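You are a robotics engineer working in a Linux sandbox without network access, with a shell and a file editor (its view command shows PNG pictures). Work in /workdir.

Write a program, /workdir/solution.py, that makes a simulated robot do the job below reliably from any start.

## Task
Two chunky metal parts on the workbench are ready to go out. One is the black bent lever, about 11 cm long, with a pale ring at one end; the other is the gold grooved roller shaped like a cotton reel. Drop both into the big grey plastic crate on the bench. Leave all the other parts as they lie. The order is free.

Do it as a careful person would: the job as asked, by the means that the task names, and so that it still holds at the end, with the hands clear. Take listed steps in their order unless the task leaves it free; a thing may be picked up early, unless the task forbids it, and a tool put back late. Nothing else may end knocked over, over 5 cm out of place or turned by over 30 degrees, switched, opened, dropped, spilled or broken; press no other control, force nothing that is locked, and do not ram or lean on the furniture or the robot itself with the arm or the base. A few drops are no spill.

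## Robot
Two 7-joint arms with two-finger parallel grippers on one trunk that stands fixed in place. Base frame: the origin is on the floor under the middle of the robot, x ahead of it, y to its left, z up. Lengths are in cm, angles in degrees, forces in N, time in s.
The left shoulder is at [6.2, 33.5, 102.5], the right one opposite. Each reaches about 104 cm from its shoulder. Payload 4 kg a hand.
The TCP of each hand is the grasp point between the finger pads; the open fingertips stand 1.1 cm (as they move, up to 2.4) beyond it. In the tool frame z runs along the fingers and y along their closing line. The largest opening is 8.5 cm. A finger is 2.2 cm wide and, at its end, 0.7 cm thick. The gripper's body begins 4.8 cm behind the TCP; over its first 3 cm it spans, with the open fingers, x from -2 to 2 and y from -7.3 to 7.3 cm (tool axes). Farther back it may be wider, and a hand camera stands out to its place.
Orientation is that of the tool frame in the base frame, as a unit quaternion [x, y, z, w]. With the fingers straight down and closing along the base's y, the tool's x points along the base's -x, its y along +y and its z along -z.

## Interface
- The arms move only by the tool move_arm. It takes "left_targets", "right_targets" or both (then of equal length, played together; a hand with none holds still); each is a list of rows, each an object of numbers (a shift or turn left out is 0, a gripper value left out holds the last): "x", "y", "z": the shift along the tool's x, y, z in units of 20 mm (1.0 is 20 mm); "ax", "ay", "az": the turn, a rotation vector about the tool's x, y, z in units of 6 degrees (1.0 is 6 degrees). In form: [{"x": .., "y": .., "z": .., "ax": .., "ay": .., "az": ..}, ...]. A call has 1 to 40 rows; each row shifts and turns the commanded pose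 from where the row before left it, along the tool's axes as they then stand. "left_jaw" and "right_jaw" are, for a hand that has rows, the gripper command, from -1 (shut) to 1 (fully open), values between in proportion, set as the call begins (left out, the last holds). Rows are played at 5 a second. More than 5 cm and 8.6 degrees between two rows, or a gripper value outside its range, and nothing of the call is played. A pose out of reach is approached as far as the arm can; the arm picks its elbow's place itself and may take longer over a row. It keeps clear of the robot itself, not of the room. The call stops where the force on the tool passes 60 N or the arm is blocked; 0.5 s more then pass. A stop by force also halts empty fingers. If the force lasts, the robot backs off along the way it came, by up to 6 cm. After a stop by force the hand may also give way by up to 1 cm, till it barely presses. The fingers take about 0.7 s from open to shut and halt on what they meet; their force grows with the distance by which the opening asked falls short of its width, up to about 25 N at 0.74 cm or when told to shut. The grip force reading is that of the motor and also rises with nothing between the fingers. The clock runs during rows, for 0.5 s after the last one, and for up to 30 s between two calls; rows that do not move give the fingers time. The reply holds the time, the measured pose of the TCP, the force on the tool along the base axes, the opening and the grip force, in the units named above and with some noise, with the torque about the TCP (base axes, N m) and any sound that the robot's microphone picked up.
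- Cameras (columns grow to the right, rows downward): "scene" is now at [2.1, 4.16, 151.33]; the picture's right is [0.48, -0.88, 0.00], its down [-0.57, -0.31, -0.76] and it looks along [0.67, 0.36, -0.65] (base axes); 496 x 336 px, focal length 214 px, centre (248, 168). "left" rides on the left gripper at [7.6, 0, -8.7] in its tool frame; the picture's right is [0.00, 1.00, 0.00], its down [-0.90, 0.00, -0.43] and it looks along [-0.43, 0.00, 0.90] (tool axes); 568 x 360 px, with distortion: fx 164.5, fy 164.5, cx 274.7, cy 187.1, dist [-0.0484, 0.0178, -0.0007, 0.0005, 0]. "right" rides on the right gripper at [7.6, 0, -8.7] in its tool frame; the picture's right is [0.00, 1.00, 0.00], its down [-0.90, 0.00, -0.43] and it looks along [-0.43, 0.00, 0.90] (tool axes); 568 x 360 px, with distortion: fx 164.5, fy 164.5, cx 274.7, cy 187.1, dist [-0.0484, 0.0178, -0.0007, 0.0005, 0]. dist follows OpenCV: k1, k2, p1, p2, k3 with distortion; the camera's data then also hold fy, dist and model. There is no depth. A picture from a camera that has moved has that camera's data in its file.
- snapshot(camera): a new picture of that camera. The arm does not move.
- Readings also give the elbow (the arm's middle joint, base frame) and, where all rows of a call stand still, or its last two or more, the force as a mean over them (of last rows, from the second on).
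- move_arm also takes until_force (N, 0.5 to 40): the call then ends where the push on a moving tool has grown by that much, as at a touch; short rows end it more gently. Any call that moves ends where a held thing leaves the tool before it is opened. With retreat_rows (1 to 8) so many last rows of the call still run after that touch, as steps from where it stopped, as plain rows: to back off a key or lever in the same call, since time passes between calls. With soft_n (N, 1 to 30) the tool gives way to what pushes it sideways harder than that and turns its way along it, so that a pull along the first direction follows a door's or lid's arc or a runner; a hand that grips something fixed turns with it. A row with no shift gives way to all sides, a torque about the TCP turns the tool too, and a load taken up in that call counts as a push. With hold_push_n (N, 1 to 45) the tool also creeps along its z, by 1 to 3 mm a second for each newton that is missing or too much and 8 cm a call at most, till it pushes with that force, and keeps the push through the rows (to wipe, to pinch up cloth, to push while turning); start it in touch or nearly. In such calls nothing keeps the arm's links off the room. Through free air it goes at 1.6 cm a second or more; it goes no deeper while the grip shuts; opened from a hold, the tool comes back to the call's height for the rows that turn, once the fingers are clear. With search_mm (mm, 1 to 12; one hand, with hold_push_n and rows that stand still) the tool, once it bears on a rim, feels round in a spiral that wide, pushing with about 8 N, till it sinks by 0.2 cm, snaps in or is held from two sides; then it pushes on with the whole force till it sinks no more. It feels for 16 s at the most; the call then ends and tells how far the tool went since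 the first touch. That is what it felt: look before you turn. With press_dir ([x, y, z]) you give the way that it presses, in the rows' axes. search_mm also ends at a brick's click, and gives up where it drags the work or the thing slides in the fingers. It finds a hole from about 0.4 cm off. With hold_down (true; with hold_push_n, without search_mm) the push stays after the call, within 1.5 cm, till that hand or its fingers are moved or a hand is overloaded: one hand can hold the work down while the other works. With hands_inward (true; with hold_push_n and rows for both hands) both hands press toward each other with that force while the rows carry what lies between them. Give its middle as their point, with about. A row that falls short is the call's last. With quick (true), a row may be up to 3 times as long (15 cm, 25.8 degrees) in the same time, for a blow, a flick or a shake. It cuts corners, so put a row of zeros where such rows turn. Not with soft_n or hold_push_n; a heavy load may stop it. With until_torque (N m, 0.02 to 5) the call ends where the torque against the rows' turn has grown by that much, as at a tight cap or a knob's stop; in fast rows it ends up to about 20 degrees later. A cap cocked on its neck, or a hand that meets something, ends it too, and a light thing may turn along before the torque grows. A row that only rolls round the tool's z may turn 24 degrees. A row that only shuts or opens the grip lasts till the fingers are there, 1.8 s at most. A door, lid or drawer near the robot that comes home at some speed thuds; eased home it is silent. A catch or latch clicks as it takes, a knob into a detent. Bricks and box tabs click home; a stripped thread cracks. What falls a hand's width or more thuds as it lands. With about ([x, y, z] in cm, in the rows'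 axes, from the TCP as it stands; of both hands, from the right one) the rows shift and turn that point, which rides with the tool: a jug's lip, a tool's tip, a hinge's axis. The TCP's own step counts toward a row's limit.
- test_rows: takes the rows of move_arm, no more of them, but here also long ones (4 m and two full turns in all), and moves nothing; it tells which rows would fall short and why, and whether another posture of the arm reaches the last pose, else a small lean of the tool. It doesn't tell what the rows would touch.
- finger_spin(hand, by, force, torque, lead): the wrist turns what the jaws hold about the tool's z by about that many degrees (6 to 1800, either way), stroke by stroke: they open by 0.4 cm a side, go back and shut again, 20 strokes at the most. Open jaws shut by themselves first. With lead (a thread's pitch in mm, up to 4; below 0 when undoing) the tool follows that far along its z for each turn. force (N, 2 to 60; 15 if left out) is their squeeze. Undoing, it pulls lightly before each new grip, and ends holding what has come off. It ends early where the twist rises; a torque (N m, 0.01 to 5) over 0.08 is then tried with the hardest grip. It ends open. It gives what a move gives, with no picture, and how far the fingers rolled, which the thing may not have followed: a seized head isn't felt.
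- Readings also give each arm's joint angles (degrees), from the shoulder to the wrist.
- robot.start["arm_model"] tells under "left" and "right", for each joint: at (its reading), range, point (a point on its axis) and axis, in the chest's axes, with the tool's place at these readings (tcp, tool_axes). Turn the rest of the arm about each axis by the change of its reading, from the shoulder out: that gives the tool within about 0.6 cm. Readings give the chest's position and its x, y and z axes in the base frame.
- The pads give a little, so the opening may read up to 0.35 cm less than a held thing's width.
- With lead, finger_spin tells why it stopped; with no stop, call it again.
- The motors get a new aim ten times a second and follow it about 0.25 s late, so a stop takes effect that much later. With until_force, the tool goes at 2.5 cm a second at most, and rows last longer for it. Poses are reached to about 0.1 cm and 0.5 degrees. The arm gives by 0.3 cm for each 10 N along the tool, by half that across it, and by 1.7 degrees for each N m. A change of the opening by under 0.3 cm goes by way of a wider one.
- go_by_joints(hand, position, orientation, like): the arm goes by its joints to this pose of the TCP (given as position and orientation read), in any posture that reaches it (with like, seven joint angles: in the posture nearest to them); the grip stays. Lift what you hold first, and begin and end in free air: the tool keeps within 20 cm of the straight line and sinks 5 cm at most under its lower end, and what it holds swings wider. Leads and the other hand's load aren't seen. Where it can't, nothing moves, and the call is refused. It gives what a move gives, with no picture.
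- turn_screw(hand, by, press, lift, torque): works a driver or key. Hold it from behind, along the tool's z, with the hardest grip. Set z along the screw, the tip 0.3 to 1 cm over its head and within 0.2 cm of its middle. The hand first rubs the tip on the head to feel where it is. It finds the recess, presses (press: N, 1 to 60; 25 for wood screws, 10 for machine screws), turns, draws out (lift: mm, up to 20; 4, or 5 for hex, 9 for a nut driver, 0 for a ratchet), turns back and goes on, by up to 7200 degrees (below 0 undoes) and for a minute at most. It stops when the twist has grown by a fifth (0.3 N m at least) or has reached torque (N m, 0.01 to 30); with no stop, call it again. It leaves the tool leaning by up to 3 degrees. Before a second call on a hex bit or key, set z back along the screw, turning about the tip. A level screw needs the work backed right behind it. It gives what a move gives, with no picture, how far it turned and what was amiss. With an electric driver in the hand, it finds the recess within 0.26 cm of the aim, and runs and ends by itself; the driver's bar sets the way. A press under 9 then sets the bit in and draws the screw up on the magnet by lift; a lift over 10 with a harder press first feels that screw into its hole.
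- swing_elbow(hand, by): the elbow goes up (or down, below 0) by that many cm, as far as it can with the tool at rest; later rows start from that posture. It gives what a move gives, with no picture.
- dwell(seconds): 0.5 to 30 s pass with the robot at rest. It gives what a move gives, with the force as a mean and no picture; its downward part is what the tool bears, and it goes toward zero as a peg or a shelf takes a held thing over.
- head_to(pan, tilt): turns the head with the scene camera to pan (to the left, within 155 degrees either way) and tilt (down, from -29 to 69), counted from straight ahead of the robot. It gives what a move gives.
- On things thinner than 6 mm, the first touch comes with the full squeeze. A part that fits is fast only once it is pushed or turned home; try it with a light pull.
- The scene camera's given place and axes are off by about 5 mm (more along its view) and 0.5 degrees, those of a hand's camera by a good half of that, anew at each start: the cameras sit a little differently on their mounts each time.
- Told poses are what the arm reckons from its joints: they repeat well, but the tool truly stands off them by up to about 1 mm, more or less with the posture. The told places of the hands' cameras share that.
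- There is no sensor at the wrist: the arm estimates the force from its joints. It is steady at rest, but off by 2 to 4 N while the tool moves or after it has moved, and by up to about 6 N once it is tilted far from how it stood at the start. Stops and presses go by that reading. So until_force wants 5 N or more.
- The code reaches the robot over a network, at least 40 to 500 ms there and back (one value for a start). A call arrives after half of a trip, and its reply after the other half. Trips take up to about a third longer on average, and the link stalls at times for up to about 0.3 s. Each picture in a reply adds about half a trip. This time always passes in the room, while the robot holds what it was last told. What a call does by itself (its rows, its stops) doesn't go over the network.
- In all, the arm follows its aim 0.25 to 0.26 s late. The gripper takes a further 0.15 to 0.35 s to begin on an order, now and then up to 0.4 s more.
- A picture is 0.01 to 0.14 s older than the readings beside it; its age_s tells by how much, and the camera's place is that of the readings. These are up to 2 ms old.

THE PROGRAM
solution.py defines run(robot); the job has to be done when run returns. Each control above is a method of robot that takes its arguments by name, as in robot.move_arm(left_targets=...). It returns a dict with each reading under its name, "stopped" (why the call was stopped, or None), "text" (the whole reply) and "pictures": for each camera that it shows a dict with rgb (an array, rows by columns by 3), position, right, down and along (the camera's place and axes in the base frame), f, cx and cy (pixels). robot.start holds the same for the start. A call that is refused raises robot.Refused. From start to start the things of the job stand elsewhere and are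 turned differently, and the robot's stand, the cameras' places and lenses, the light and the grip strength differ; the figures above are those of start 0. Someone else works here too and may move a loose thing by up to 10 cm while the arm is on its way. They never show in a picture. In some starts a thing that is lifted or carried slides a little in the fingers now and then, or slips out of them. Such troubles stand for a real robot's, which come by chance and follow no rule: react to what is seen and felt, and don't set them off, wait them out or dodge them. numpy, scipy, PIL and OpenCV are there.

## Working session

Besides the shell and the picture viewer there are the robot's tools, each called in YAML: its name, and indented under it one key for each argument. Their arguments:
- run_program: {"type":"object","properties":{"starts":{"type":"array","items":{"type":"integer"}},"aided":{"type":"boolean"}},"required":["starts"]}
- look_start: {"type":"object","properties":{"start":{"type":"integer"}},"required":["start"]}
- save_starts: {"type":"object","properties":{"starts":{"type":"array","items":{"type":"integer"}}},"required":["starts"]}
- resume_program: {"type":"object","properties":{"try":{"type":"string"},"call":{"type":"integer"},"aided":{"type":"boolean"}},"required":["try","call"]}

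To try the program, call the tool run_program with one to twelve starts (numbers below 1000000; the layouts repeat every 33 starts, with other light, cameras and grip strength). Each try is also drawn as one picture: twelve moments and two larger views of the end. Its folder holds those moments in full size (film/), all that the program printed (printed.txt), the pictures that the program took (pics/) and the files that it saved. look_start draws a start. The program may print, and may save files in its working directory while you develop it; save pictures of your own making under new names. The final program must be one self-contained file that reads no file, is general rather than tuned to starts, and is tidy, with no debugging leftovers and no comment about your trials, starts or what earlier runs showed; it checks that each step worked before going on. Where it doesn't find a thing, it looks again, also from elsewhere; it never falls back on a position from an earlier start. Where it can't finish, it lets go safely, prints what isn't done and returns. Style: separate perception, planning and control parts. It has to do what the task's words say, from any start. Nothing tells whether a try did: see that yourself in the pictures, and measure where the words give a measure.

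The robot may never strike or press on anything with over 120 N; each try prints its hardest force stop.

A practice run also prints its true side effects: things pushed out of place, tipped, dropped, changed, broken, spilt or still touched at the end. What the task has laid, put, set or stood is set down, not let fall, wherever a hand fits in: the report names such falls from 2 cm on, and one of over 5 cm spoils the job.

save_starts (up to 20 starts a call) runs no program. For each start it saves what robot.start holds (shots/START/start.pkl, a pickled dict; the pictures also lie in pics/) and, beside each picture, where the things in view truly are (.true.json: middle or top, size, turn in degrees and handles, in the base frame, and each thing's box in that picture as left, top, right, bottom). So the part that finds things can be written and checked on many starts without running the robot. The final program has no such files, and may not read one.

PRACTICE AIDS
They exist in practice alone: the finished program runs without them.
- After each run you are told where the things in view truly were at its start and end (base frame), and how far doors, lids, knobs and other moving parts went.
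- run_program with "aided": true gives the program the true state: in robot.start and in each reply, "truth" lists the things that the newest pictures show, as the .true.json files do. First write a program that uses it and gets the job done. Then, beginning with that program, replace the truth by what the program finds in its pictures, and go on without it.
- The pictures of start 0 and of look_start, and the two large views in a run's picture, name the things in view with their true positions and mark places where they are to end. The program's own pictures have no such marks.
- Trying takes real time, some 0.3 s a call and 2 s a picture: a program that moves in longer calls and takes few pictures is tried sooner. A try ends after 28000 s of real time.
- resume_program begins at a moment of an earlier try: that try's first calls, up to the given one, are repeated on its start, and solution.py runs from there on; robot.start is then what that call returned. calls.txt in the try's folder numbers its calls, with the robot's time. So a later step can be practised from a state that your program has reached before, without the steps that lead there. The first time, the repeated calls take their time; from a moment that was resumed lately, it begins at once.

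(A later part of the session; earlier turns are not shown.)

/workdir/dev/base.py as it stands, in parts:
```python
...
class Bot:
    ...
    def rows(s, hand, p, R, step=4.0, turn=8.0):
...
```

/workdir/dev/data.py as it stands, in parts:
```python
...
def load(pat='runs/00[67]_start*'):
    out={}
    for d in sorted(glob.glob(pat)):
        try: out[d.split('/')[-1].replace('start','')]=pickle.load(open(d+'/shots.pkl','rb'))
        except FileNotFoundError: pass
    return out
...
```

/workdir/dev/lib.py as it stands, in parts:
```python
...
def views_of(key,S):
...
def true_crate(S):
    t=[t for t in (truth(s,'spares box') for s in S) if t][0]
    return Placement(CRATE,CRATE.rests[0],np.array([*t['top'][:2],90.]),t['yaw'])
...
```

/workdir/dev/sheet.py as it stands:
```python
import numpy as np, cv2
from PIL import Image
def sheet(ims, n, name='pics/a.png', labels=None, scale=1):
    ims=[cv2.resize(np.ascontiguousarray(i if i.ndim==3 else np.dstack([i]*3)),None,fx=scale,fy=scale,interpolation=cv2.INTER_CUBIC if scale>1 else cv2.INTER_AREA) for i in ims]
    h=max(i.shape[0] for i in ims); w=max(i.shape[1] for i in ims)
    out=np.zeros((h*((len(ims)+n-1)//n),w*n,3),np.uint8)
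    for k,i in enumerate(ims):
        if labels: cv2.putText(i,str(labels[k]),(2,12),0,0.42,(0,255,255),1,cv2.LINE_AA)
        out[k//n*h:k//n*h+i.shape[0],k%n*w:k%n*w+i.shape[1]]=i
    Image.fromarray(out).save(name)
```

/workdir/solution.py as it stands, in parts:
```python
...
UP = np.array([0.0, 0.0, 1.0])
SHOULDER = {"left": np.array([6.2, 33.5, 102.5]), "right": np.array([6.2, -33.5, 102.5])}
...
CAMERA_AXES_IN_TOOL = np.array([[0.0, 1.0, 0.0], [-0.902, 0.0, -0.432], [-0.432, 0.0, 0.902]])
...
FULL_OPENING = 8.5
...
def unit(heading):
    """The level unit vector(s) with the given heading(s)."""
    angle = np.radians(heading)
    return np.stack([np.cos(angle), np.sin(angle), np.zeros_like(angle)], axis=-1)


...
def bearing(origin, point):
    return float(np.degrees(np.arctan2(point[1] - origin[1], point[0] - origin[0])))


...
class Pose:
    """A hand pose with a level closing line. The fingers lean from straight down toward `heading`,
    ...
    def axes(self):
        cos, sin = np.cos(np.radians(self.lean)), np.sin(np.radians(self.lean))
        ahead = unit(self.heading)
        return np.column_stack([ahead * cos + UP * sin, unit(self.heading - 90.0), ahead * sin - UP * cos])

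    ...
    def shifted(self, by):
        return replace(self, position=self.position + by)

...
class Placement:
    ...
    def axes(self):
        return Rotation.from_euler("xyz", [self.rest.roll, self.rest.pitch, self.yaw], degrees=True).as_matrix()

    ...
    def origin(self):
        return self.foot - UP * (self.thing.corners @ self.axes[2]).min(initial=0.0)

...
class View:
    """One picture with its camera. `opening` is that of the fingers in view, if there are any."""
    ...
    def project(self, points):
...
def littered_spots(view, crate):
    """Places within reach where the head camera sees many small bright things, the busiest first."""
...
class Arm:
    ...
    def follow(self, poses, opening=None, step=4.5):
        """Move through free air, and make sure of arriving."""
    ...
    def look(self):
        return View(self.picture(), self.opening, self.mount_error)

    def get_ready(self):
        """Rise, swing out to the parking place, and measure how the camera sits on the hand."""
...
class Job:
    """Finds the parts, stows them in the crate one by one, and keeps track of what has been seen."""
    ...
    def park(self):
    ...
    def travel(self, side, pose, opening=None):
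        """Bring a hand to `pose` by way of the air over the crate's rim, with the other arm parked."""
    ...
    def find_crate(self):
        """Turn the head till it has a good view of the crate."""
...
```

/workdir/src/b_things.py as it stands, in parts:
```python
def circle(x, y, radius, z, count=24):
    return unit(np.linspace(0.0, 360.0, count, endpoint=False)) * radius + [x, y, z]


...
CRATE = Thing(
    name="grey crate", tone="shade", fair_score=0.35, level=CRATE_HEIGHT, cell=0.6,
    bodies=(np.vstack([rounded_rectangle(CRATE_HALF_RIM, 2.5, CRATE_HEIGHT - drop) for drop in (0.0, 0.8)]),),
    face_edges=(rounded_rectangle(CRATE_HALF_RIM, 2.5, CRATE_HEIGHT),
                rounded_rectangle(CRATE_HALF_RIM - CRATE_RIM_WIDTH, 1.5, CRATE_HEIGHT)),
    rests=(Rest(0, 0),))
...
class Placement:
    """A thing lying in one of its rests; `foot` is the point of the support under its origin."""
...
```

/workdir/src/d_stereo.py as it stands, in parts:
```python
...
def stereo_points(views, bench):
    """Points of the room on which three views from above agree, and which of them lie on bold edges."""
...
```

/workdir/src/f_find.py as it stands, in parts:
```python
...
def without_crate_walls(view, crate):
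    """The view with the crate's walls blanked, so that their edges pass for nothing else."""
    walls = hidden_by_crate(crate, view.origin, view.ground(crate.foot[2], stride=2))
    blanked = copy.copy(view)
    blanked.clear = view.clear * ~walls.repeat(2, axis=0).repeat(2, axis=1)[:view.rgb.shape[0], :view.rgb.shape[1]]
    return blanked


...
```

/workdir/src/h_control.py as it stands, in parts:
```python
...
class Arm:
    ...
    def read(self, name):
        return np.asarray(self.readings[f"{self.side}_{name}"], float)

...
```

```bash
cd /workdir; cat src/c_views.py src/d_stereo.py src/e_match.py src/f_find.py
```

```text
# ======================================================================================================
# Perception
# ======================================================================================================

TONE_SHARE = 0.4            # of a match's score; the rest is for the direction of its edges
SURE_SCORE, STILL_THERE_SCORE = 0.7, 0.28


def climb(score, start, steps, rounds=4):
    """Maximise `score` (which rates many rows at once) on ever finer lattices round `start`."""
    best, steps = np.array(start, float), np.array(steps, float)
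    offsets = lattice(*[np.arange(-2, 3) if step else [0] for step in steps])
    for _ in range(rounds):
        trials = best + offsets * steps
        scores = score(trials)
        best, steps = trials[np.argmax(scores)], steps / 2
    return best, float(scores.max())


def sample(image, pixels):
    """Bilinear samples of an image at pixel positions of any shape; zero outside it."""
    flat = pixels.reshape(-1, pixels.shape[-2], 2).astype(np.float32)
    values = cv2.remap(image, flat, None, cv2.INTER_LINEAR)
    return values.reshape(pixels.shape[:-1] + image.shape[2:])


def blur(image, sigma):
    return cv2.GaussianBlur(image, (0, 0), sigma)


class View:
    """One picture with its camera. `opening` is that of the fingers in view, if there are any."""

    def __init__(self, picture, opening=None, mount_error=(0.0, 0.0, 0.0)):
        self.rgb = np.asarray(picture["rgb"], np.float32)
        self.axes = np.array([picture["right"], picture["down"], picture["along"]], float)
        self.tool_axes = self.axes.T @ CAMERA_AXES_IN_TOOL
        self.tcp = picture["position"] - self.tool_axes @ CAMERA_IN_TOOL
        self.origin = picture["position"] + self.tool_axes @ np.asarray(mount_error)
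        self.focal = np.array([picture["f"], picture.get("fy", picture["f"])])
        self.centre = np.array([picture["cx"], picture["cy"]]) - 0.5
        self.distortion = np.asarray(picture.get("dist", np.zeros(5)), float)
        self.opening = opening

    def project(self, points):
        local = (points - self.origin) @ self.axes.T
        depth = np.maximum(local[..., 2], 1e-3)
        x, y = np.clip(local[..., 0] / depth, -4, 4), np.clip(local[..., 1] / depth, -4, 4)
        k1, k2, p1, p2, k3 = self.distortion
        r2 = x * x + y * y
        gain = 1 + r2 * (k1 + r2 * (k2 + r2 * k3))
        bent = np.stack([x * gain + 2 * p1 * x * y + p2 * (r2 + 2 * x * x),
                         y * gain + 2 * p2 * x * y + p1 * (r2 + 2 * y * y)], axis=-1)
        return bent * self.focal + self.centre

    def ground(self, height, stride):
        """Where the rays of every `stride`-th pixel meet the level plane at `height`."""
        rows, columns = (np.arange(0.0, size, stride) for size in self.rgb.shape[:2])
        bent = (lattice(rows, columns)[:, ::-1] - self.centre) / self.focal
        straight = cv2.undistortPoints(bent[:, None], np.eye(3), self.distortion)[:, 0]
        rays = straight @ self.axes[:2] + self.axes[2]
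        rays *= (height - self.origin[2]) / np.minimum(rays[:, 2:], -1e-3)
        return (self.origin + rays).reshape(len(rows), len(columns), 3)

    def at(self, image, points):
        return sample(image, self.project(points))

    @cached_property
    def shade(self):
        """Log brightness, so that differences do not depend on the light."""
        return np.log(blur(self.rgb.mean(axis=2), 0.6) + 12.0)

    @cached_property
    def dark(self):
        return -self.shade

    @cached_property
    def balanced(self):
        """The colours without the camera's cast; most of the room is grey."""
        usual = self.rgb[self.clear > 0] + 8.0
        cast = np.median(usual / usual.mean(axis=1, keepdims=True), axis=0)
        headroom = np.clip((255.0 - self.rgb.max(axis=2, keepdims=True)) / 100.0, 0, 1)
        return blur(self.rgb / cast ** headroom, 0.6)

    @cached_property
    def gold(self):
        """Strength of the roller's greenish gold; orange and brown count for nothing."""
        red, green, blue = np.moveaxis(self.balanced, 2, 0)
        return np.clip((green - blue - 2 * np.maximum(red - green, 0)) / (np.maximum(red, green) + 30), 0, 0.35)

    @cached_property
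    def clear(self):
        """1 where the room is seen, 0 where the hand's own fingers are."""
        mask = np.zeros(self.rgb.shape[:2], np.uint8)
        mask[2:-2, 2:-2] = 1
        if self.opening is not None:
            for box, mirror in itertools.product(finger_boxes(self.opening), (1, -1)):
                corners = lattice(*box.T) * [1, mirror, 1]
                pixels = self.project(self.tcp + corners @ self.tool_axes.T)
                cv2.fillConvexPoly(mask, cv2.convexHull(np.rint(pixels).astype(np.int32)), 0)
        return cv2.erode(mask, np.ones((5, 5), np.uint8)).astype(np.float32)


def measure_mount_error(pictures):
    """How far a hand camera sits from its told place (tool axes), from pictures of its open fingers."""
    inner, tip, edge, gap = FULL_OPENING / 2, tip_reach(FULL_OPENING), PAD_WIDTH / 2, 0.1
    root, outer = tip - PAD_LENGTH + 0.1, inner + PAD_THICKNESS
    pad_edges = [  # from, to, toward the lighter side, samples
        ((edge, inner + 0.12, root), (edge, inner + 0.12, tip), (0, 1, 0), 12),
        ((edge, outer, root), (edge, outer, tip - 1.4), (0, -1, 0), 8),
        ((edge, inner + 0.2, root), (edge, outer - 0.1, root), (0, 0, 1), 4),
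        ((-edge, inner, tip), (edge, inner, tip), (0, -1, 0), 12),
        ((-edge, inner, root), (-edge, inner, tip), (0, -1, 0), 12),
    ]
    points = np.vstack([np.linspace(a, b, n) for a, b, _, n in pad_edges])
    lighter = np.vstack([np.tile(side, (n, 1)) for _, _, side, n in pad_edges]) * gap
    points, lighter = (np.vstack([half, half * [1, -1, 1]]) for half in (points, lighter))
    view = View(pictures[0])
    shade = np.mean([View(picture).shade for picture in pictures], axis=0)

    def contrast(errors):
        light, dark = (view.at(shade, view.tcp + (points + step - errors[:, None]) @ view.tool_axes.T)
                       for step in (lighter, -lighter))
        return np.tanh(light - dark).mean(axis=1)

    coarse = 0.15 * lattice(np.arange(-7, 8), np.arange(-7, 8), np.arange(-10, 11))
    return climb(contrast, coarse[np.argmax(contrast(coarse))], [0.1] * 3)[0]


class Chart:
    """A square of a level plane, cut into cells; pictures are laid onto it to be compared."""

    def __init__(self, centre, cells, cell):
        self.centre, self.cells, self.cell = np.asarray(centre, float), cells, cell
        steps = (np.arange(cells) - cells // 2) * cell
        self.points = self.centre + lattice(steps, steps, [0.0]).reshape(cells, cells, 3)

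    def lay(self, view, image):
        return view.at(image, self.points)

    def seen(self, view):
        return (self.lay(view, view.clear) > 0.99).astype(np.float32)


def stereo_points(views, bench):
    """Points of the room on which three views from above agree, and which of them lie on bold edges."""
    main, *others = views
    chart = Chart([*main.origin[:2], bench], 480, 0.19)
    middle = np.full(2, chart.cells // 2)

    def texture(view):
        _, green, blue = np.moveaxis(np.log(blur(view.rgb, 0.8) + 20.0), 2, 0)
        tinted = view.shade + 1.5 * (green - blue)
        detail = chart.lay(view, tinted - blur(tinted, 2.5)) * chart.seen(view)
        return np.dstack([detail, blur(detail * detail, 2.0) + 2e-5])

    detail, energy = np.moveaxis(texture(main), 2, 0)
    altitude = main.origin[2] - bench
    parallaxes = np.arange(-0.98, 1.9, 0.02)
    heights = altitude * parallaxes / (1 + parallaxes)
    agreement = np.ones((len(heights), chart.cells, chart.cells), np.float32)
    for view in others:
        other, base = texture(view), (view.origin - main.origin)[1::-1] / chart.cell
        for layer, height in zip(agreement, heights):
            spread = 1 / (1 - height / (view.origin[2] - bench))
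            scale = spread * (1 - height / altitude)
            warp = np.column_stack([scale * np.eye(2), middle * (1 - scale) + base * (1 - spread)])
            moved = cv2.warpAffine(other, warp, detail.shape, flags=cv2.INTER_LINEAR | cv2.WARP_INVERSE_MAP)
            np.minimum(layer, 2 * blur(detail * moved[..., 0], 2.0) / (energy + moved[..., 1]), out=layer)
    doubt = (0.012 * heights.clip(0)).astype(np.float32)[:, None, None]
    best = (agreement - doubt).argmax(axis=0).clip(1, len(heights) - 2)
    below, peak, above = (np.take_along_axis(agreement, best[None] + k, 0)[0] for k in (-1, 0, 1))
    best = best + np.clip(0.5 * (above - below) / np.maximum(2 * peak - above - below, 1e-6), -0.5, 0.5)
    agreed = (peak > 0.4) & (np.abs(best - ndimage.median_filter(best, 5)) < 2)
    agreed &= ndimage.minimum_filter(np.all([chart.seen(view) for view in views], axis=0), 7)
    agreed = ndimage.binary_opening(agreed, np.ones((3, 3)))
    # A window takes its height from its strongest edge, so only the cells on that edge are kept.
    edge = np.hypot(*np.gradient(chart.lay(main, main.shade))) * chart.seen(main)
    agreed &= edge > 0.45 * ndimage.maximum_filter(edge, 13)
    rise = np.interp(best[agreed], np.arange(len(heights)), heights) / altitude
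    points = chart.points[agreed] + (main.origin - chart.points[agreed]) * rise[:, None]
    in_company = cKDTree(points).query_ball_point(points, 1.25 * (1 - rise.clip(0)), return_length=True) >= 10
    return points[in_company], energy[agreed][in_company] > 0.045 ** 2


def bench_height(points, spot):
    """The height that most of the points round `spot` share."""
    heights = points[(level_distance(points, spot) < 25) & (np.abs(points[:, 2] - spot[2]) < 8), 2]
    if len(heights) < 200:
        return spot[2]
    levels = spot[2] + np.arange(-8.0, 8.0, 0.1)
    commonest = levels[np.argmax((np.abs(heights - levels[:, None]) < 0.3).sum(axis=1))]
    return float(np.median(heights[np.abs(heights - commonest) < 0.5]))




def flat(points):
    """Level coordinates as complex numbers."""
    return points[..., 0] + 1j * points[..., 1]


def outline(placement, eye, height):
    """The edges that a placed thing shows to `eye`, cast onto the level plane at `height`. Gives, as
    complex numbers, the points and what is expected there of the two fields of `edge_fields`."""
    thing, cell = placement.thing, placement.thing.cell / 4

    def cast(points):
        points = placement.place(points)
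        return flat(eye + (points - eye) * ((height - eye[2]) / (points[:, 2] - eye[2]))[:, None])

    def with_normals(loop, span):
        along = np.roll(loop, -span) - np.roll(loop, span)
        return loop, 1j * along / (np.abs(along) + 1e-9)

    shapes = [cast(body) for body in thing.bodies + thing.other_bodies]
    every = np.concatenate(shapes)
    corner = every.real.min() + 1j * every.imag.min() - (2 + 2j) * cell
    canvas = np.zeros((int(np.ptp(every.imag) / cell) + 6, int(np.ptp(every.real) / cell) + 6), np.uint8)
    for index, shape in enumerate(shapes):
        pixels = np.rint(((shape - corner) / cell).view(float).reshape(-1, 2)).astype(np.int32)
        cv2.fillConvexPoly(canvas, cv2.convexHull(pixels), 1 if index < len(thing.bodies) else 2)
    contour = max(cv2.findContours(canvas, cv2.RETR_EXTERNAL, cv2.CHAIN_APPROX_NONE)[0], key=len)[:, 0]
    points, normals = with_normals(corner + flat(contour) * cell, 3)
    edges = [(points[::4], normals[::4], canvas[contour[::4, 1], contour[::4, 0]] == 1)]
    facing = placement.axes[:, 2] @ (eye - placement.origin) / np.linalg.norm(eye - placement.origin)
    edges += [(*with_normals(cast(loop), 1), np.zeros(len(loop), bool))
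              for loop in thing.face_edges if facing * np.sign(loop[0, 2]) > 0.5]
    points, normals, toned = (np.concatenate(column) for column in zip(*edges))
    # Edges of the commonest direction count less, lest any straight line pass for a long thing.
    weights = 1 - (normals ** 2 * np.mean(normals ** 2).conj()).real
    return (points, (1 - TONE_SHARE) * normals ** 2 * weights / weights.sum(),
            TONE_SHARE * normals * weights * toned / weights[toned].sum())


def edge_fields(view, chart, tone):
    """On the chart: the direction of the edges (as a doubled angle), the direction in which `tone` fades,
    both of length near 1 at a clear edge, and where the view sees anything."""
    seen = cv2.erode(chart.seen(view), np.ones((3, 3), np.uint8))
    cells_per_pixel = np.linalg.norm(view.origin - chart.centre) / view.focal[0] / chart.cell

    def fading(image):
        along_x, along_y = np.gradient(blur(chart.lay(view, image), 0.7))
        slope = -(along_x + 1j * along_y) * cells_per_pixel
        noise = max(2 * np.median(np.abs(slope[seen > 0])), 0.01) if seen.any() else 1.0
        return seen * slope / noise

    plain, toned = fading(view.shade), fading(getattr(view, tone))
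    direction = (plain ** 2 + toned ** 2) / (np.abs(plain) ** 2 + np.abs(toned) ** 2 + 2)
    return direction.astype(np.complex64), (toned / np.hypot(np.abs(toned), 1)).astype(np.complex64), seen


def rough_placements(thing, views, centre, span, count):
    """For each rest, the `count` placements within `span` of `centre` whose outlines from above suit best."""
    lift = UP * thing.level
    chart = Chart(centre + lift, fft.next_fast_len(int(2 * (span + thing.radius) / thing.cell)), thing.cell)
    direction, tone, seen = map(sum, zip(*[edge_fields(view, chart, thing.tone) for view in views]))
    seen = np.maximum(seen, min(len(views), 1.5))
    spectra = [fft.fft2(ndimage.gaussian_filter(summed / seen, 0.8)) for summed in (direction, tone)]
    within = level_distance(chart.points, centre) < span
    found = []
    for rest in thing.rests:
        best, best_yaw = np.full(seen.shape, -1.0), np.zeros(seen.shape)
        for yaw in [0.0] if rest.round_from_above else np.arange(0.0, 360.0, 200 * thing.cell / thing.radius):
            points, *expected = outline(Placement(thing, rest, np.zeros(3), yaw), UP * 1000, thing.level)
            cells = tuple(np.rint(axis / chart.cell).astype(int) for axis in (points.real, points.imag))
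            product = 0
            for spectrum, values in zip(spectra, expected):
                stamp = np.zeros(seen.shape, np.complex64)
                np.add.at(stamp, cells, values)
                product = product + spectrum * fft.fft2(stamp).conj()
            score = fft.ifft2(product).real * within
            best_yaw[score > best] = yaw
            best = np.maximum(best, score)
        peaks = map(tuple, np.argwhere((best == ndimage.maximum_filter(best, 11)) & within))
        for peak in sorted(peaks, key=best.__getitem__, reverse=True)[:count]:
            found.append(Placement(thing, rest, chart.points[peak] - lift, best_yaw[peak], best[peak]))
    return found


def refine_placement(guess, views):
    """The guess, shifted and turned to where its outline suits the views best, with a score up to 1."""
    thing = guess.thing
    chart = Chart(guess.foot + UP * thing.level, int(4 * thing.radius / thing.cell) + 60, thing.cell / 2)
    fields = [edge_fields(view, chart, thing.tone) for view in views]
    fields = [(np.dstack([direction, tone]).view(np.float32), seen) for direction, tone, seen in fields]

    def agreement(moves):
        spin = np.exp(1j * np.radians(moves[:, 2:]))
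        total = in_sight = 0.0
        for (points, direction, tone), (layers, seen) in zip(outlines, fields):
            at = (points - flat(guess.foot)) * spin + flat(moves)[:, None] + flat(guess.foot - chart.centre)
            pixels = np.stack([at.imag, at.real], axis=-1) / chart.cell + chart.cells // 2
            found = sample(layers, pixels).view(np.complex64).conj()
            total = total + (found[..., 0] * direction * spin ** 2 + found[..., 1] * tone * spin).real.sum(axis=1)
            in_sight = in_sight + sample(seen, pixels).mean(axis=1)
        return total / np.maximum(in_sight, 0.8 * len(views) ** 0.5)

    for step in (1.5 * thing.cell, 0.4 * thing.cell):
        outlines = [outline(guess, view.origin, chart.centre[2]) for view in views]
        turn = 0 if guess.rest.round_from_above else np.degrees(step / thing.radius)
        (x, y, yaw), score = climb(agreement, [0, 0, 0], [step, step, turn], rounds=2)
        guess = replace(guess, foot=guess.foot + [x, y, 0], yaw=guess.yaw + yaw, score=score)
    return guess


def placements(thing, views, centre, span, count):
    """Where the thing may lie within `span` of `centre` (a point of its support), the likeliest first."""
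    found = [refine_placement(guess, views) for guess in rough_placements(thing, views, centre, span, count)]
    return sorted(found, key=lambda placement: -placement.score)


def hidden_by_crate(crate, eye, points):
    """Whether a wall of the crate stands between `eye` and each of the points."""
    points = np.asarray(points)[..., None, :]
    rim_share = (crate.foot[2] + CRATE_HEIGHT - points[..., 2:]) / (eye[2] - points[..., 2:])
    rays = points + (eye - points) * rim_share * np.linspace(0, 1, 12)[:, None]
    beyond = crate.beyond(CRATE_HALF_RIM, rays)
    return (beyond.min(axis=-1) < 1.0) & (beyond.max(axis=-1) > -CRATE_RIM_WIDTH)


def littered_spots(view, crate):
    """Places within reach where the head camera sees many small bright things, the busiest first."""
    xx, yy, xy = (ndimage.gaussian_filter(view.shade, 1.3, order) for order in ((0, 2), (2, 0), (1, 1)))
    dots = (-(xx + yy) / 2 - np.hypot((xx - yy) / 2, xy) - 0.02).clip(0)
    chart = Chart(crate.foot, 360, 0.5)
    in_reach = np.interp(shoulder_distance(chart.points), [35, 45, 80, 92], [0, 1, 1, 0])
    hidden = ndimage.binary_dilation(hidden_by_crate(crate, view.origin, chart.points), iterations=4)
    from_crate = crate.beyond(CRATE_HALF_RIM, chart.points)
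    litter = chart.lay(view, dots) * (~hidden & (from_crate > 0)) * in_reach
    litter = ndimage.gaussian_filter(litter, 14) * np.exp(-from_crate / 50)
    peaks = map(tuple, np.argwhere((litter == ndimage.maximum_filter(litter, 41)) & (litter > 0.2 * litter.max())))
    return [chart.points[peak] for peak in sorted(peaks, key=litter.__getitem__, reverse=True)]


def without_crate_walls(view, crate):
    """The view with the crate's walls blanked, so that their edges pass for nothing else."""
    walls = hidden_by_crate(crate, view.origin, view.ground(crate.foot[2], stride=2))
    blanked = copy.copy(view)
    blanked.clear = view.clear * ~walls.repeat(2, axis=0).repeat(2, axis=1)[:view.rgb.shape[0], :view.rgb.shape[1]]
    return blanked


def sightings(part, views, crate, spot):
    """Where the part may lie round `spot`, on the bench or in the crate, the likeliest first."""
    found = []
    for guess in rough_placements(part, views, np.array([*spot[:2], crate.foot[2]]), 30.0, 7):
        if is_in_crate(guess, crate):
            guess = replace(guess, foot=guess.foot + UP * CRATE_FLOOR)
        found.append(refine_placement(guess, views))
    found = [placement for placement in found if placement.score > part.fair_score]
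    return sorted(found, key=lambda placement: -placement.score)


def newcomers(part, before, after, crate, spot):
    """Places round `spot` where something like the part has turned up between two head pictures."""
    ratio = (after["rgb"] + 20.0) / (before["rgb"] + 20.0)
    change = without_crate_walls(View({**after, "rgb": 60.0 * ratio / np.median(ratio, axis=(0, 1))}), crate)
    found = placements(replace(part, cell=0.35), [change], np.array([*spot[:2], crate.foot[2]]), 55.0, 2)
    return [placement.foot for placement in found[:3] if placement.score > STILL_THERE_SCORE]


def is_in_crate(placement, crate):
    return bool(crate.beyond(CRATE_HALF_FLOOR, placement.foot) < 0)


def belongs_to(placement, points):
    """Which of the stereo points lie on the placed part."""
    close = cKDTree(placement.corners[:, :2]).query(points[:, :2], distance_upper_bound=0.9)[0] < 0.9
    return close & (points[:, 2] < placement.corners[:, 2].max() + 2.0)
```

```bash
cd /workdir; ls runs/010_start102 runs/010_start102/film; ls runs; ls shots | head -50
```

```text
runs/010_start102:
calls.txt
film
film.png
log.txt
pics
printed.txt
shots.pkl
solution.py

runs/010_start102/film:
00_0s.png
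01_21s.png
02_45s.png
03_57s.png
04_75s.png
05_94s.png
06_113s.png
07_135s.png
08_161s.png
09_185s.png
10_213s.png
11_241s.png
002_start1
004_start0
005_start4
006_start1
006_start16
006_start4
006_start8
007_start11
007_start13
007_start17
007_start2
007_start25
007_start3
007_start31
007_start5
007_start6
007_start7
007_start8
007_start9
008_start26
008_start27
008_start59
008_start60
009_start66
009_start71
010_start100
010_start102
010_start107
010_start108
010_start112
010_start115
010_start119
010_start66
0
1
10
11
12
13
14
15
16
17
18
19
2
20
21
22
23
24
25
26
27
28
29
3
30
31
32
33
34
35
4
41
5
6
7
8
9
```

View /workdir/runs/010_start102/film.png

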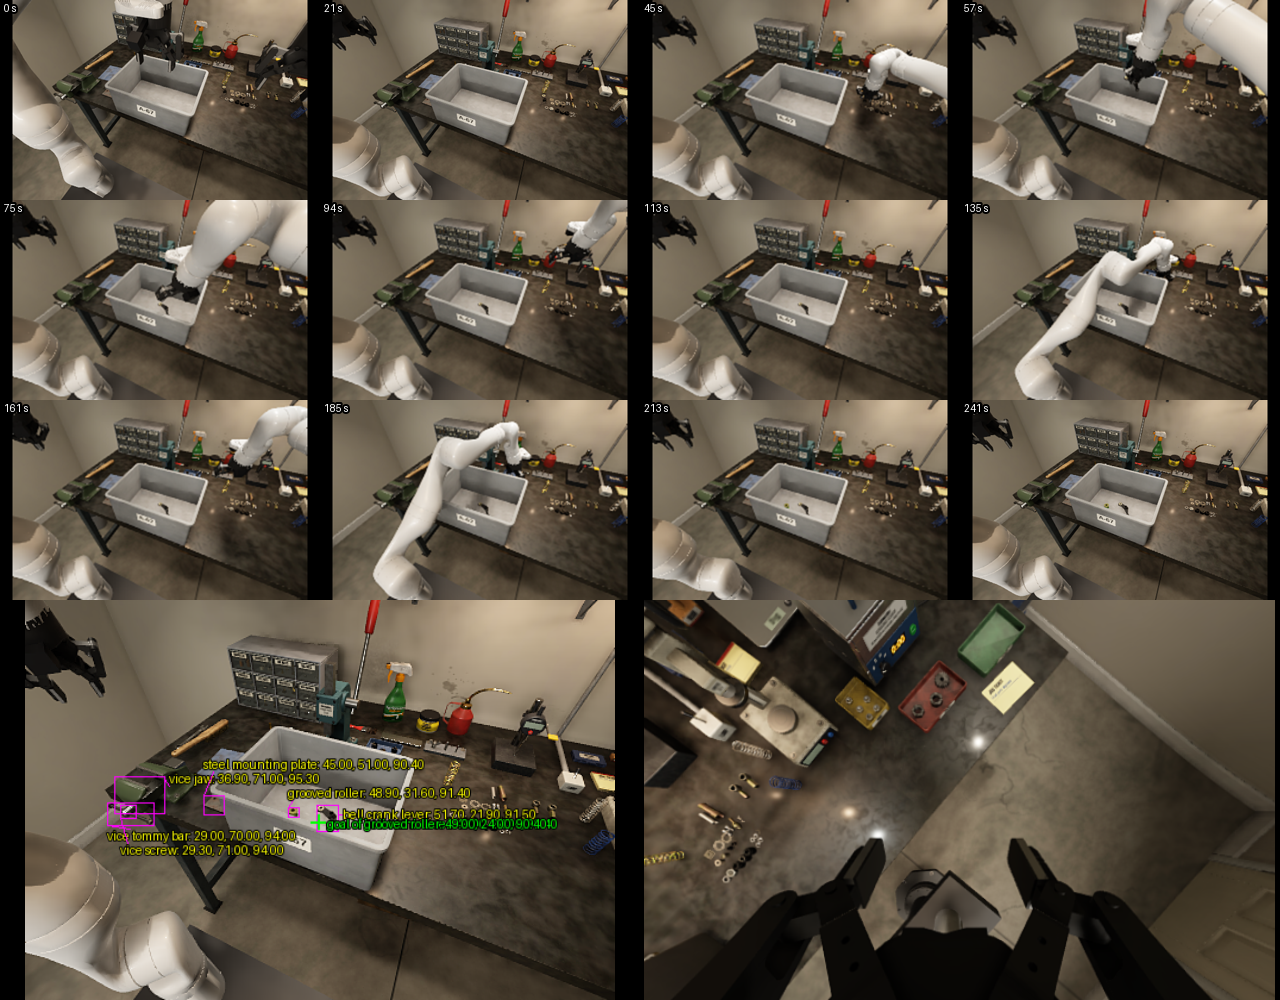

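```bash
cd /workdir; cat dev/data.py; cat > dev/t_102.py <<'E'
exec(open('dev/lib.py').read())
S=pickle.load(open('runs/010_start102/shots.pkl','rb')); views_of('010_102',S)
crate=Placement(CRATE,CRATE.rests[0],np.array([49.1,24.1,89.92]),270.)
def topdown(P,marks=(),lo=(20,-60),hi=(130,70),k=4):
    im=np.full((int((hi[0]-lo[0])*k),int((hi[1]-lo[1])*k),3),255,np.uint8)
    px=lambda p:(int((hi[1]-p[1])*k),int((hi[0]-p[0])*k))
    for x in range(20,131,10): cv2.line(im,px((x,lo[1])),px((x,hi[1])),(225,)*3); cv2.putText(im,str(x),px((x,hi[1])),0,.3,(0,0,0))
    for y in range(-60,71,10): cv2.line(im,px((lo[0],y)),px((hi[0],y)),(225,)*3); cv2.putText(im,str(y),px((lo[0]+1,y)),0,.3,(0,0,0))
    P=P[P[:,2]>90.6]; P=P[np.argsort(P[:,2])]
    if len(P):
      col=cv2.applyColorMap(np.clip((P[:,2]-90)/25*255,0,255).astype(np.uint8)[:,None],cv2.COLORMAP_JET)[:,0,::-1]
      for p,c in zip(P,col): cv2.circle(im,px(p),1,tuple(int(v) for v in c),-1)
    for m in marks: cv2.circle(im,px(m),1,(0,0,0),1)
    return im
ims=[]
for i in (11,14,17):
    V=[without_crate_walls(S[j]['view'],crate) for j in (i+1,i,i+2)]
    P,b=stereo_points(V,89.92); ims.append(topdown(P[b],list(crate.corners)+list(circle(85.2,6.2,1.4,0))))
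from PIL import Image
Image.fromarray(np.vstack([np.hstack(ims),np.hstack([cv2.resize(S[i]['pic']['rgb'],(520,330)) for i in (12,15,18)])])).save('pics/a.png')
E
python dev/t_102.py
```

```text
import pickle, glob, re
def load(pat='runs/00[67]_start*'):
    out={}
    for d in sorted(glob.glob(pat)):
        try: out[d.split('/')[-1].replace('start','')]=pickle.load(open(d+'/shots.pkl','rb'))
        except FileNotFoundError: pass
    return out
def truth(s,name):
    t=[t for t in s['truth'] if name in t['name']]
    return t[0] if t else None
```

View /workdir/pics/a.png

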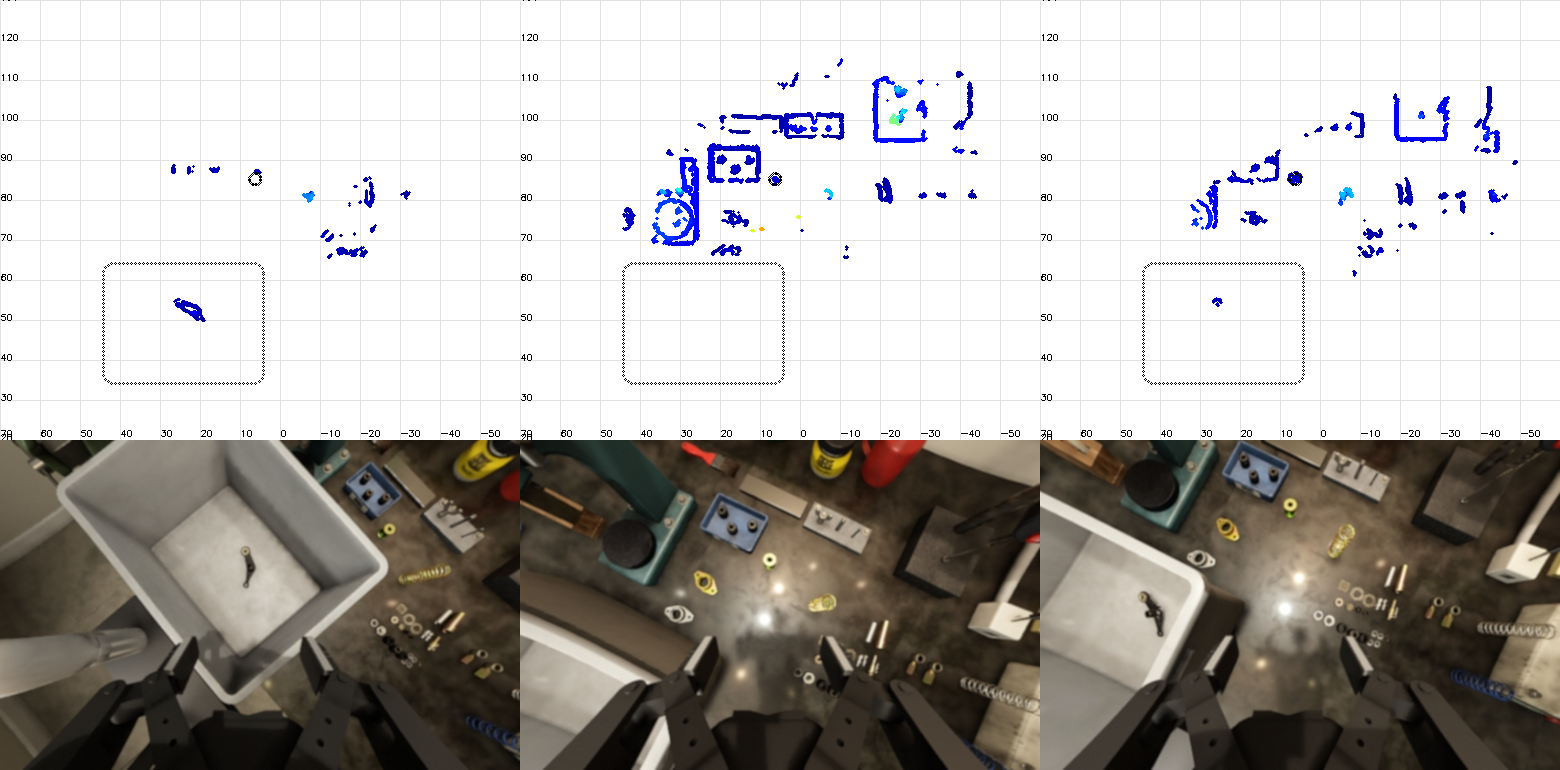

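```bash
cd /workdir; cp -r src src_v2; cat > dev/sky_collect.py <<'E'

def run(robot):
    job=Job(robot)
    for arm in job.arms.values(): arm.get_ready()
    job.find_crate()
    spot=littered_spots(View(job.overview), job.crate)[0]
    for side in SHOULDER:
        h=bearing(SHOULDER[side],spot)
        p=Pose(SHOULDER[side]+unit(h)*49+UP*30,h,70.)
        arm=job.travel(side,p,FULL_OPENING)
        right,down,_=CAMERA_AXES_IN_TOOL@p.axes.T
        arm.look()
        for d in (right*7,-down*7,-right*7):
            arm.follow([p.shifted(d)]); arm.look()
    job.park()
E
cat src/*.py dev/sky_collect.py dev/wrap.py > solution.py
```

```text
(no output)
```

run_program:
  starts: [3,8,16,5,1,13]
  aided: true

```text
start 3: the program ran to its end; ended at 61 s after 36 calls; force stops 0; side effects: none; picture: runs/011_start3/film.png
truly, at the start (base frame, cm): bell crank lever middle [72.1, -7.1, 91.1], turned -90.0 degrees; spares box top [49.0, 24.0, 90.4], turned -90.0 degrees; grooved roller middle [85.1, 6.2, 91.0], turned 27.0 degrees; grey tote middle [49.0, 24.0, 99.0], turned -90.0 degrees
truly, at the end (base frame, cm): bell crank lever middle [72.1, -7.1, 91.1], turned -90.0 degrees; grooved roller middle [85.1, 6.2, 91.0], turned 27.0 degrees; vice jaw middle [36.9, 71.0, 95.3], slid to 0.0 (shut -3.0, open 4.6); vice tommy bar middle [29.0, 70.0, 94.0], slid to 0.0 (shut -6.6, open 4.6); vice screw middle [29.3, 71.0, 94.0], turned to 0.0 degrees (shut -2700.0, open 4140.0); steel mounting plate middle [45.0, 51.0, 90.4], turned -90.0 degrees
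truly, parts that move: vice jaw slides from -30 (shut) to 46 (open) mm: 0 at the start, 0 to 0 on the way, 0 at the end; vice tommy bar slides from -66 (shut) to 46 (open) mm: 0 at the start, 0 to 0 on the way, 0 at the end; vice screw turns from -2700 (shut) to 4140 (open) degrees: 0 at the start, 0 to 0 on the way, 0 at the end; press ram slides from 0 (shut) to 68 (open) mm: -0 at the start, -0 to -0 on the way, -0 at the end; press lever turns from 0 (shut) to 150 (open) degrees: -0 at the start, -0 to -0 on the way, -0 at the end; blue coil spring end slides from 0 (shut) to 34 (open) mm: -0 at the start, -0 to -0 on the way, -0 at the end

start 8: the program ran to its end; ended at 56 s after 37 calls; force stops 0; side effects: none; picture: runs/011_start8/film.png
truly, at the start (base frame, cm): bell crank lever middle [53.0, -63.1, 91.1], turned -135.0 degrees; spares box top [58.7, -24.7, 90.4], turned -135.0 degrees; grooved roller middle [53.2, -88.9, 91.0], turned -5.0 degrees
truly, at the end (base frame, cm): bell crank lever middle [53.0, -63.1, 91.1], turned -135.0 degrees; spares box top [58.7, -24.7, 90.4], turned -135.0 degrees; grooved roller middle [53.2, -88.9, 91.0], turned -5.0 degrees; ribbed rubber bush middle [40.3, -68.5, 90.8], turned -135.0 degrees; ribbed rubber bush middle [41.8, -66.8, 90.8], turned -88.0 degrees; ribbed rubber bush middle [43.7, -65.0, 90.8], turned -115.0 degrees; blue coil spring end middle [25.8, -85.9, 95.1], slid to -0.0 (shut 0.0, open 3.4); 22 mm lock nut middle [46.0, -63.0, 90.5], turned -57.0 degrees; big ball stud middle [46.1, -74.3, 90.7], turned -132.0 degrees; lipped nylon washer middle [47.3, -72.8, 90.1], turned -135.0 degrees; scuffed nylon washer middle [49.5, -70.8, 90.1], turned -135.0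 degrees; blue coil spring middle [25.8, -85.9, 91.7], turned -135.0 degrees; square slide pad middle [52.0, -68.6, 90.4], turned -131.0 degrees; gold coil spring end middle [59.8, -69.1, 95.9], slid to -0.0 (shut 0.0, open 3.9)
truly, parts that move: blue coil spring end slides from 0 (shut) to 34 (open) mm: -0 at the start, -0 to -0 on the way, -0 at the end; gold coil spring end slides from 0 (shut) to 39 (open) mm: -0 at the start, -0 to -0 on the way, -0 at the end; gauge lifting lever turns from 0 (shut) to 42 (open) degrees: -0 at the start, -0 to -0 on the way, -0 at the end; gauge power button slides from 0 (shut) to 3 (open) mm: -0 at the start, -0 to -0 on the way, -0 at the end; tester platen slides from 0 (shut) to 56 (open) mm: 0 at the start, 0 to 0 on the way, 0 at the end; press lever turns from 0 (shut) to 150 (open) degrees: -0 at the start, -0 to -0 on the way, -0 at the end

start 16: the program ran to its end; ended at 50 s after 36 calls; force stops 0; side effects: none; picture: runs/011_start16/film.png
truly, at the start (base frame, cm): bell crank lever middle [77.1, 2.9, 91.1], turned -90.0 degrees; spares box top [54.0, 34.0, 90.4], turned -90.0 degrees; grooved roller middle [95.5, 15.7, 91.0], turned 14.0 degrees; grey tote middle [54.0, 34.0, 99.0], turned -90.0 degrees; blue coil spring end middle [74.0, -32.5, 95.1], slid to -0.0 (shut 0.0, open 3.4); blue coil spring middle [74.0, -32.5, 91.7], turned -90.0 degrees
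truly, at the end (base frame, cm): bell crank lever middle [77.1, 2.9, 91.1], turned -90.0 degrees; grooved roller middle [95.5, 15.7, 91.0], turned 14.0 degrees; vice tommy bar middle [34.0, 80.0, 94.0], slid to 0.0 (shut -6.6, open 4.6); vice screw middle [34.3, 81.0, 94.0], turned to 0.0 degrees (shut -2700.0, open 4140.0); vice jaw middle [41.9, 81.0, 95.3], slid to 0.0 (shut -3.0, open 4.6); steel mounting plate middle [50.0, 61.0, 90.4], turned -90.0 degrees
truly, parts that move: blue coil spring end slides from 0 (shut) to 34 (open) mm: -0 at the start, -0 to -0 on the way, -0 at the end; vice tommy bar slides from -66 (shut) to 46 (open) mm: 0 at the start, 0 to 0 on the way, 0 at the end; vice screw turns from -2700 (shut) to 4140 (open) degrees: 0 at the start, 0 to 0 on the way, 0 at the end; vice jaw slides from -30 (shut) to 46 (open) mm: 0 at the start, 0 to 0 on the way, 0 at the end; tester power button slides from 0 (shut) to 3 (open) mm: -0 at the start, -0 to -0 on the way, -0 at the end; press ram slides from 0 (shut) to 68 (open) mm: -0 at the start, -0 to -0 on the way, -0 at the end; press lever turns from 0 (shut) to 150 (open) degrees: -0 at the start, -0 to -0 on the way, -0 at the end

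start 5: the program ran to its end; ended at 58 s after 36 calls; force stops 0; side effects: none; picture: runs/011_start5/film.png
truly, at the start (base frame, cm): bell crank lever middle [77.1, 2.9, 91.1], turned -90.0 degrees; spares box top [54.0, 34.0, 90.4], turned -90.0 degrees; grooved roller middle [93.0, -6.4, 91.0], turned 14.0 degrees; grey tote middle [54.0, 34.0, 99.0], turned -90.0 degrees; blue coil spring end middle [74.0, -32.5, 95.1], slid to -0.0 (shut 0.0, open 3.4); blue coil spring middle [74.0, -32.5, 91.7], turned -90.0 degrees
truly, at the end (base frame, cm): bell crank lever middle [77.1, 2.9, 91.1], turned -90.0 degrees; grooved roller middle [93.0, -6.4, 91.0], turned 14.0 degrees; vice tommy bar middle [34.0, 80.0, 94.0], slid to 0.0 (shut -6.6, open 4.6); vice screw middle [34.3, 81.0, 94.0], turned to 0.0 degrees (shut -2700.0, open 4140.0); vice jaw middle [41.9, 81.0, 95.3], slid to 0.0 (shut -3.0, open 4.6); steel mounting plate middle [50.0, 61.0, 90.4], turned -90.0 degrees
truly, parts that move: blue coil spring end slides from 0 (shut) to 34 (open) mm: -0 at the start, -0 to -0 on the way, -0 at the end; vice tommy bar slides from -66 (shut) to 46 (open) mm: 0 at the start, 0 to 0 on the way, 0 at the end; vice screw turns from -2700 (shut) to 4140 (open) degrees: 0 at the start, 0 to 0 on the way, 0 at the end; vice jaw slides from -30 (shut) to 46 (open) mm: 0 at the start, 0 to 0 on the way, 0 at the end; press ram slides from 0 (shut) to 68 (open) mm: -0 at the start, -0 to -0 on the way, -0 at the end; press lever turns from 0 (shut) to 150 (open) degrees: -0 at the start, -0 to -0 on the way, -0 at the end

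start 1: the program ran to its end; ended at 57 s after 36 calls; force stops 0; side effects: none; picture: runs/011_start1/film.png
truly, at the start (base frame, cm): bell crank lever middle [77.1, -7.1, 91.1], turned -90.0 degrees; spares box top [54.0, 24.0, 90.4], turned -90.0 degrees; grooved roller middle [94.9, -22.4, 91.0], turned 105.0 degrees; grey tote middle [54.0, 24.0, 99.0], turned -90.0 degrees
truly, at the end (base frame, cm): bell crank lever middle [77.1, -7.1, 91.1], turned -90.0 degrees; grooved roller middle [94.9, -22.4, 91.0], turned 105.0 degrees; vice tommy bar middle [34.0, 70.0, 94.0], slid to 0.0 (shut -6.6, open 4.6); vice screw middle [34.3, 71.0, 94.0], turned to 0.0 degrees (shut -2700.0, open 4140.0); vice jaw middle [41.9, 71.0, 95.3], slid to 0.0 (shut -3.0, open 4.6); steel mounting plate middle [50.0, 51.0, 90.4], turned -90.0 degrees
truly, parts that move: vice tommy bar slides from -66 (shut) to 46 (open) mm: 0 at the start, 0 to 0 on the way, 0 at the end; vice screw turns from -2700 (shut) to 4140 (open) degrees: 0 at the start, 0 to 0 on the way, 0 at the end; vice jaw slides from -30 (shut) to 46 (open) mm: 0 at the start, 0 to 0 on the way, 0 at the end; press ram slides from 0 (shut) to 68 (open) mm: -0 at the start, -0 to -0 on the way, -0 at the end; press lever turns from 0 (shut) to 150 (open) degrees: -0 at the start, -0 to -0 on the way, -0 at the end; blue coil spring end slides from 0 (shut) to 34 (open) mm: -0 at the start, -0 to -0 on the way, -0 at the end

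start 13: the program ran to its end; ended at 52 s after 36 calls; force stops 0; side effects: none; picture: runs/011_start13/film.png
truly, at the start (base frame, cm): bell crank lever middle [77.1, 2.9, 91.1], turned -90.0 degrees; spares box top [54.0, 34.0, 90.4], turned -90.0 degrees; grooved roller middle [91.0, -3.9, 91.0], turned -22.0 degrees; grey tote middle [54.0, 34.0, 99.0], turned -90.0 degrees
truly, at the end (base frame, cm): bell crank lever middle [77.1, 2.9, 91.1], turned -90.0 degrees; grooved roller middle [91.0, -3.9, 91.0], turned -22.0 degrees; vice tommy bar middle [34.0, 80.0, 94.0], slid to 0.0 (shut -6.6, open 4.6); vice screw middle [34.3, 81.0, 94.0], turned to 0.0 degrees (shut -2700.0, open 4140.0); vice jaw middle [41.9, 81.0, 95.3], slid to 0.0 (shut -3.0, open 4.6); steel mounting plate middle [50.0, 61.0, 90.4], turned -90.0 degrees
truly, parts that move: vice tommy bar slides from -66 (shut) to 46 (open) mm: 0 at the start, 0 to 0 on the way, 0 at the end; vice screw turns from -2700 (shut) to 4140 (open) degrees: 0 at the start, 0 to 0 on the way, 0 at the end; vice jaw slides from -30 (shut) to 46 (open) mm: 0 at the start, 0 to 0 on the way, 0 at the end; press ram slides from 0 (shut) to 68 (open) mm: -0 at the start, -0 to -0 on the way, -0 at the end; press lever turns from 0 (shut) to 150 (open) degrees: -0 at the start, -0 to -0 on the way, -0 at the end; blue coil spring end slides from 0 (shut) to 34 (open) mm: -0 at the start, -0 to -0 on the way, -0 at the end
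```

```bash
cd /workdir; cat >> dev/lib.py <<'E'
from PIL import Image
def topdown(P,marks=(),lo=(20,-70),hi=(130,70),k=3,zmax=25,zmin=90.6):
    im=np.full((int((hi[0]-lo[0])*k),int((hi[1]-lo[1])*k),3),255,np.uint8)
    px=lambda p:(int((hi[1]-p[1])*k),int((hi[0]-p[0])*k))
    for x in range(lo[0],hi[0]+1,10): cv2.line(im,px((x,lo[1])),px((x,hi[1])),(225,)*3); cv2.putText(im,str(x),px((x,hi[1])),0,.3,(0,0,0))
    for y in range(lo[1],hi[1]+1,10): cv2.line(im,px((lo[0],y)),px((hi[0],y)),(225,)*3); cv2.putText(im,str(y),px((lo[0]+1,y)),0,.3,(0,0,0))
    P=P[P[:,2]>zmin]; P=P[np.argsort(P[:,2])]
    if len(P):
      col=cv2.applyColorMap(np.clip((P[:,2]-90)/zmax*255,0,255).astype(np.uint8)[:,None],cv2.COLORMAP_JET)[:,0,::-1]
      for p,c in zip(P,col): cv2.circle(im,px(p),1,tuple(int(v) for v in c),-1)
    for m in marks: cv2.circle(im,px(m),1,(0,0,0),1)
    return im
E
cat src/*.py dev/wrap.py > solution.py
cat > dev/t_sky.py <<'E'
exec(open('dev/lib.py').read())
D=load('runs/011_start*'); rows=[]
def skyline(views):
    frame=views[0].axes*[[1],[-1],[-1]]
    T=[]
    k=32/60
    for v in views:
        v.clear; t=copy.copy(v); t.origin=frame@v.origin*k; t.axes=v.axes@frame.T; T.append(t)
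    P,b=stereo_points(T,T[0].origin[2]-32)
    return P@frame/k,b
for key in sys.argv[1:]:
    S=views_of('011_'+key,D['011_'+key]); crate=true_crate(S); ims=[]
    for side in SHOULDER:
        V=[s['view'] for s in S if s['cam']==side][2:]
        t=time.time(); P,b=skyline(V[:3]); print(key,side,len(P),b.sum(),time.time()-t)
        im=np.array(V[0].rgb,np.uint8); Q=P[P[:,2]>100]
        col=cv2.applyColorMap(np.clip((Q[:,2]-90)/60*255,0,255).astype(np.uint8)[:,None],cv2.COLORMAP_JET)[:,0,::-1]
        for q,c in zip(V[0].project(Q),col): cv2.circle(im,(int(q[0]),int(q[1])),0,tuple(int(x) for x in c))
        ims+=[cv2.resize(im,(420,266)),topdown(P,crate.corners,zmax=60,zmin=100)]
    rows.append(np.hstack([np.vstack(ims[:2]),np.vstack(ims[2:])]))
Image.fromarray(np.vstack([np.hstack(rows[i:i+2]) for i in range(0,len(rows),2)])).save('pics/a.png')
E
python dev/t_sky.py 3 16 5 1
```

```text
3 left 12060 9835 1.1136608123779297
3 right 12485 10625 0.8670268058776855
16 left 15968 12099 1.0497124195098877
16 right 11846 9285 0.8041183948516846
5 left 13238 10770 1.0214641094207764
5 right 13055 9720 0.7771041393280029
1 left 12911 9982 0.9330804347991943
1 right 12441 10314 0.7352101802825928
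```

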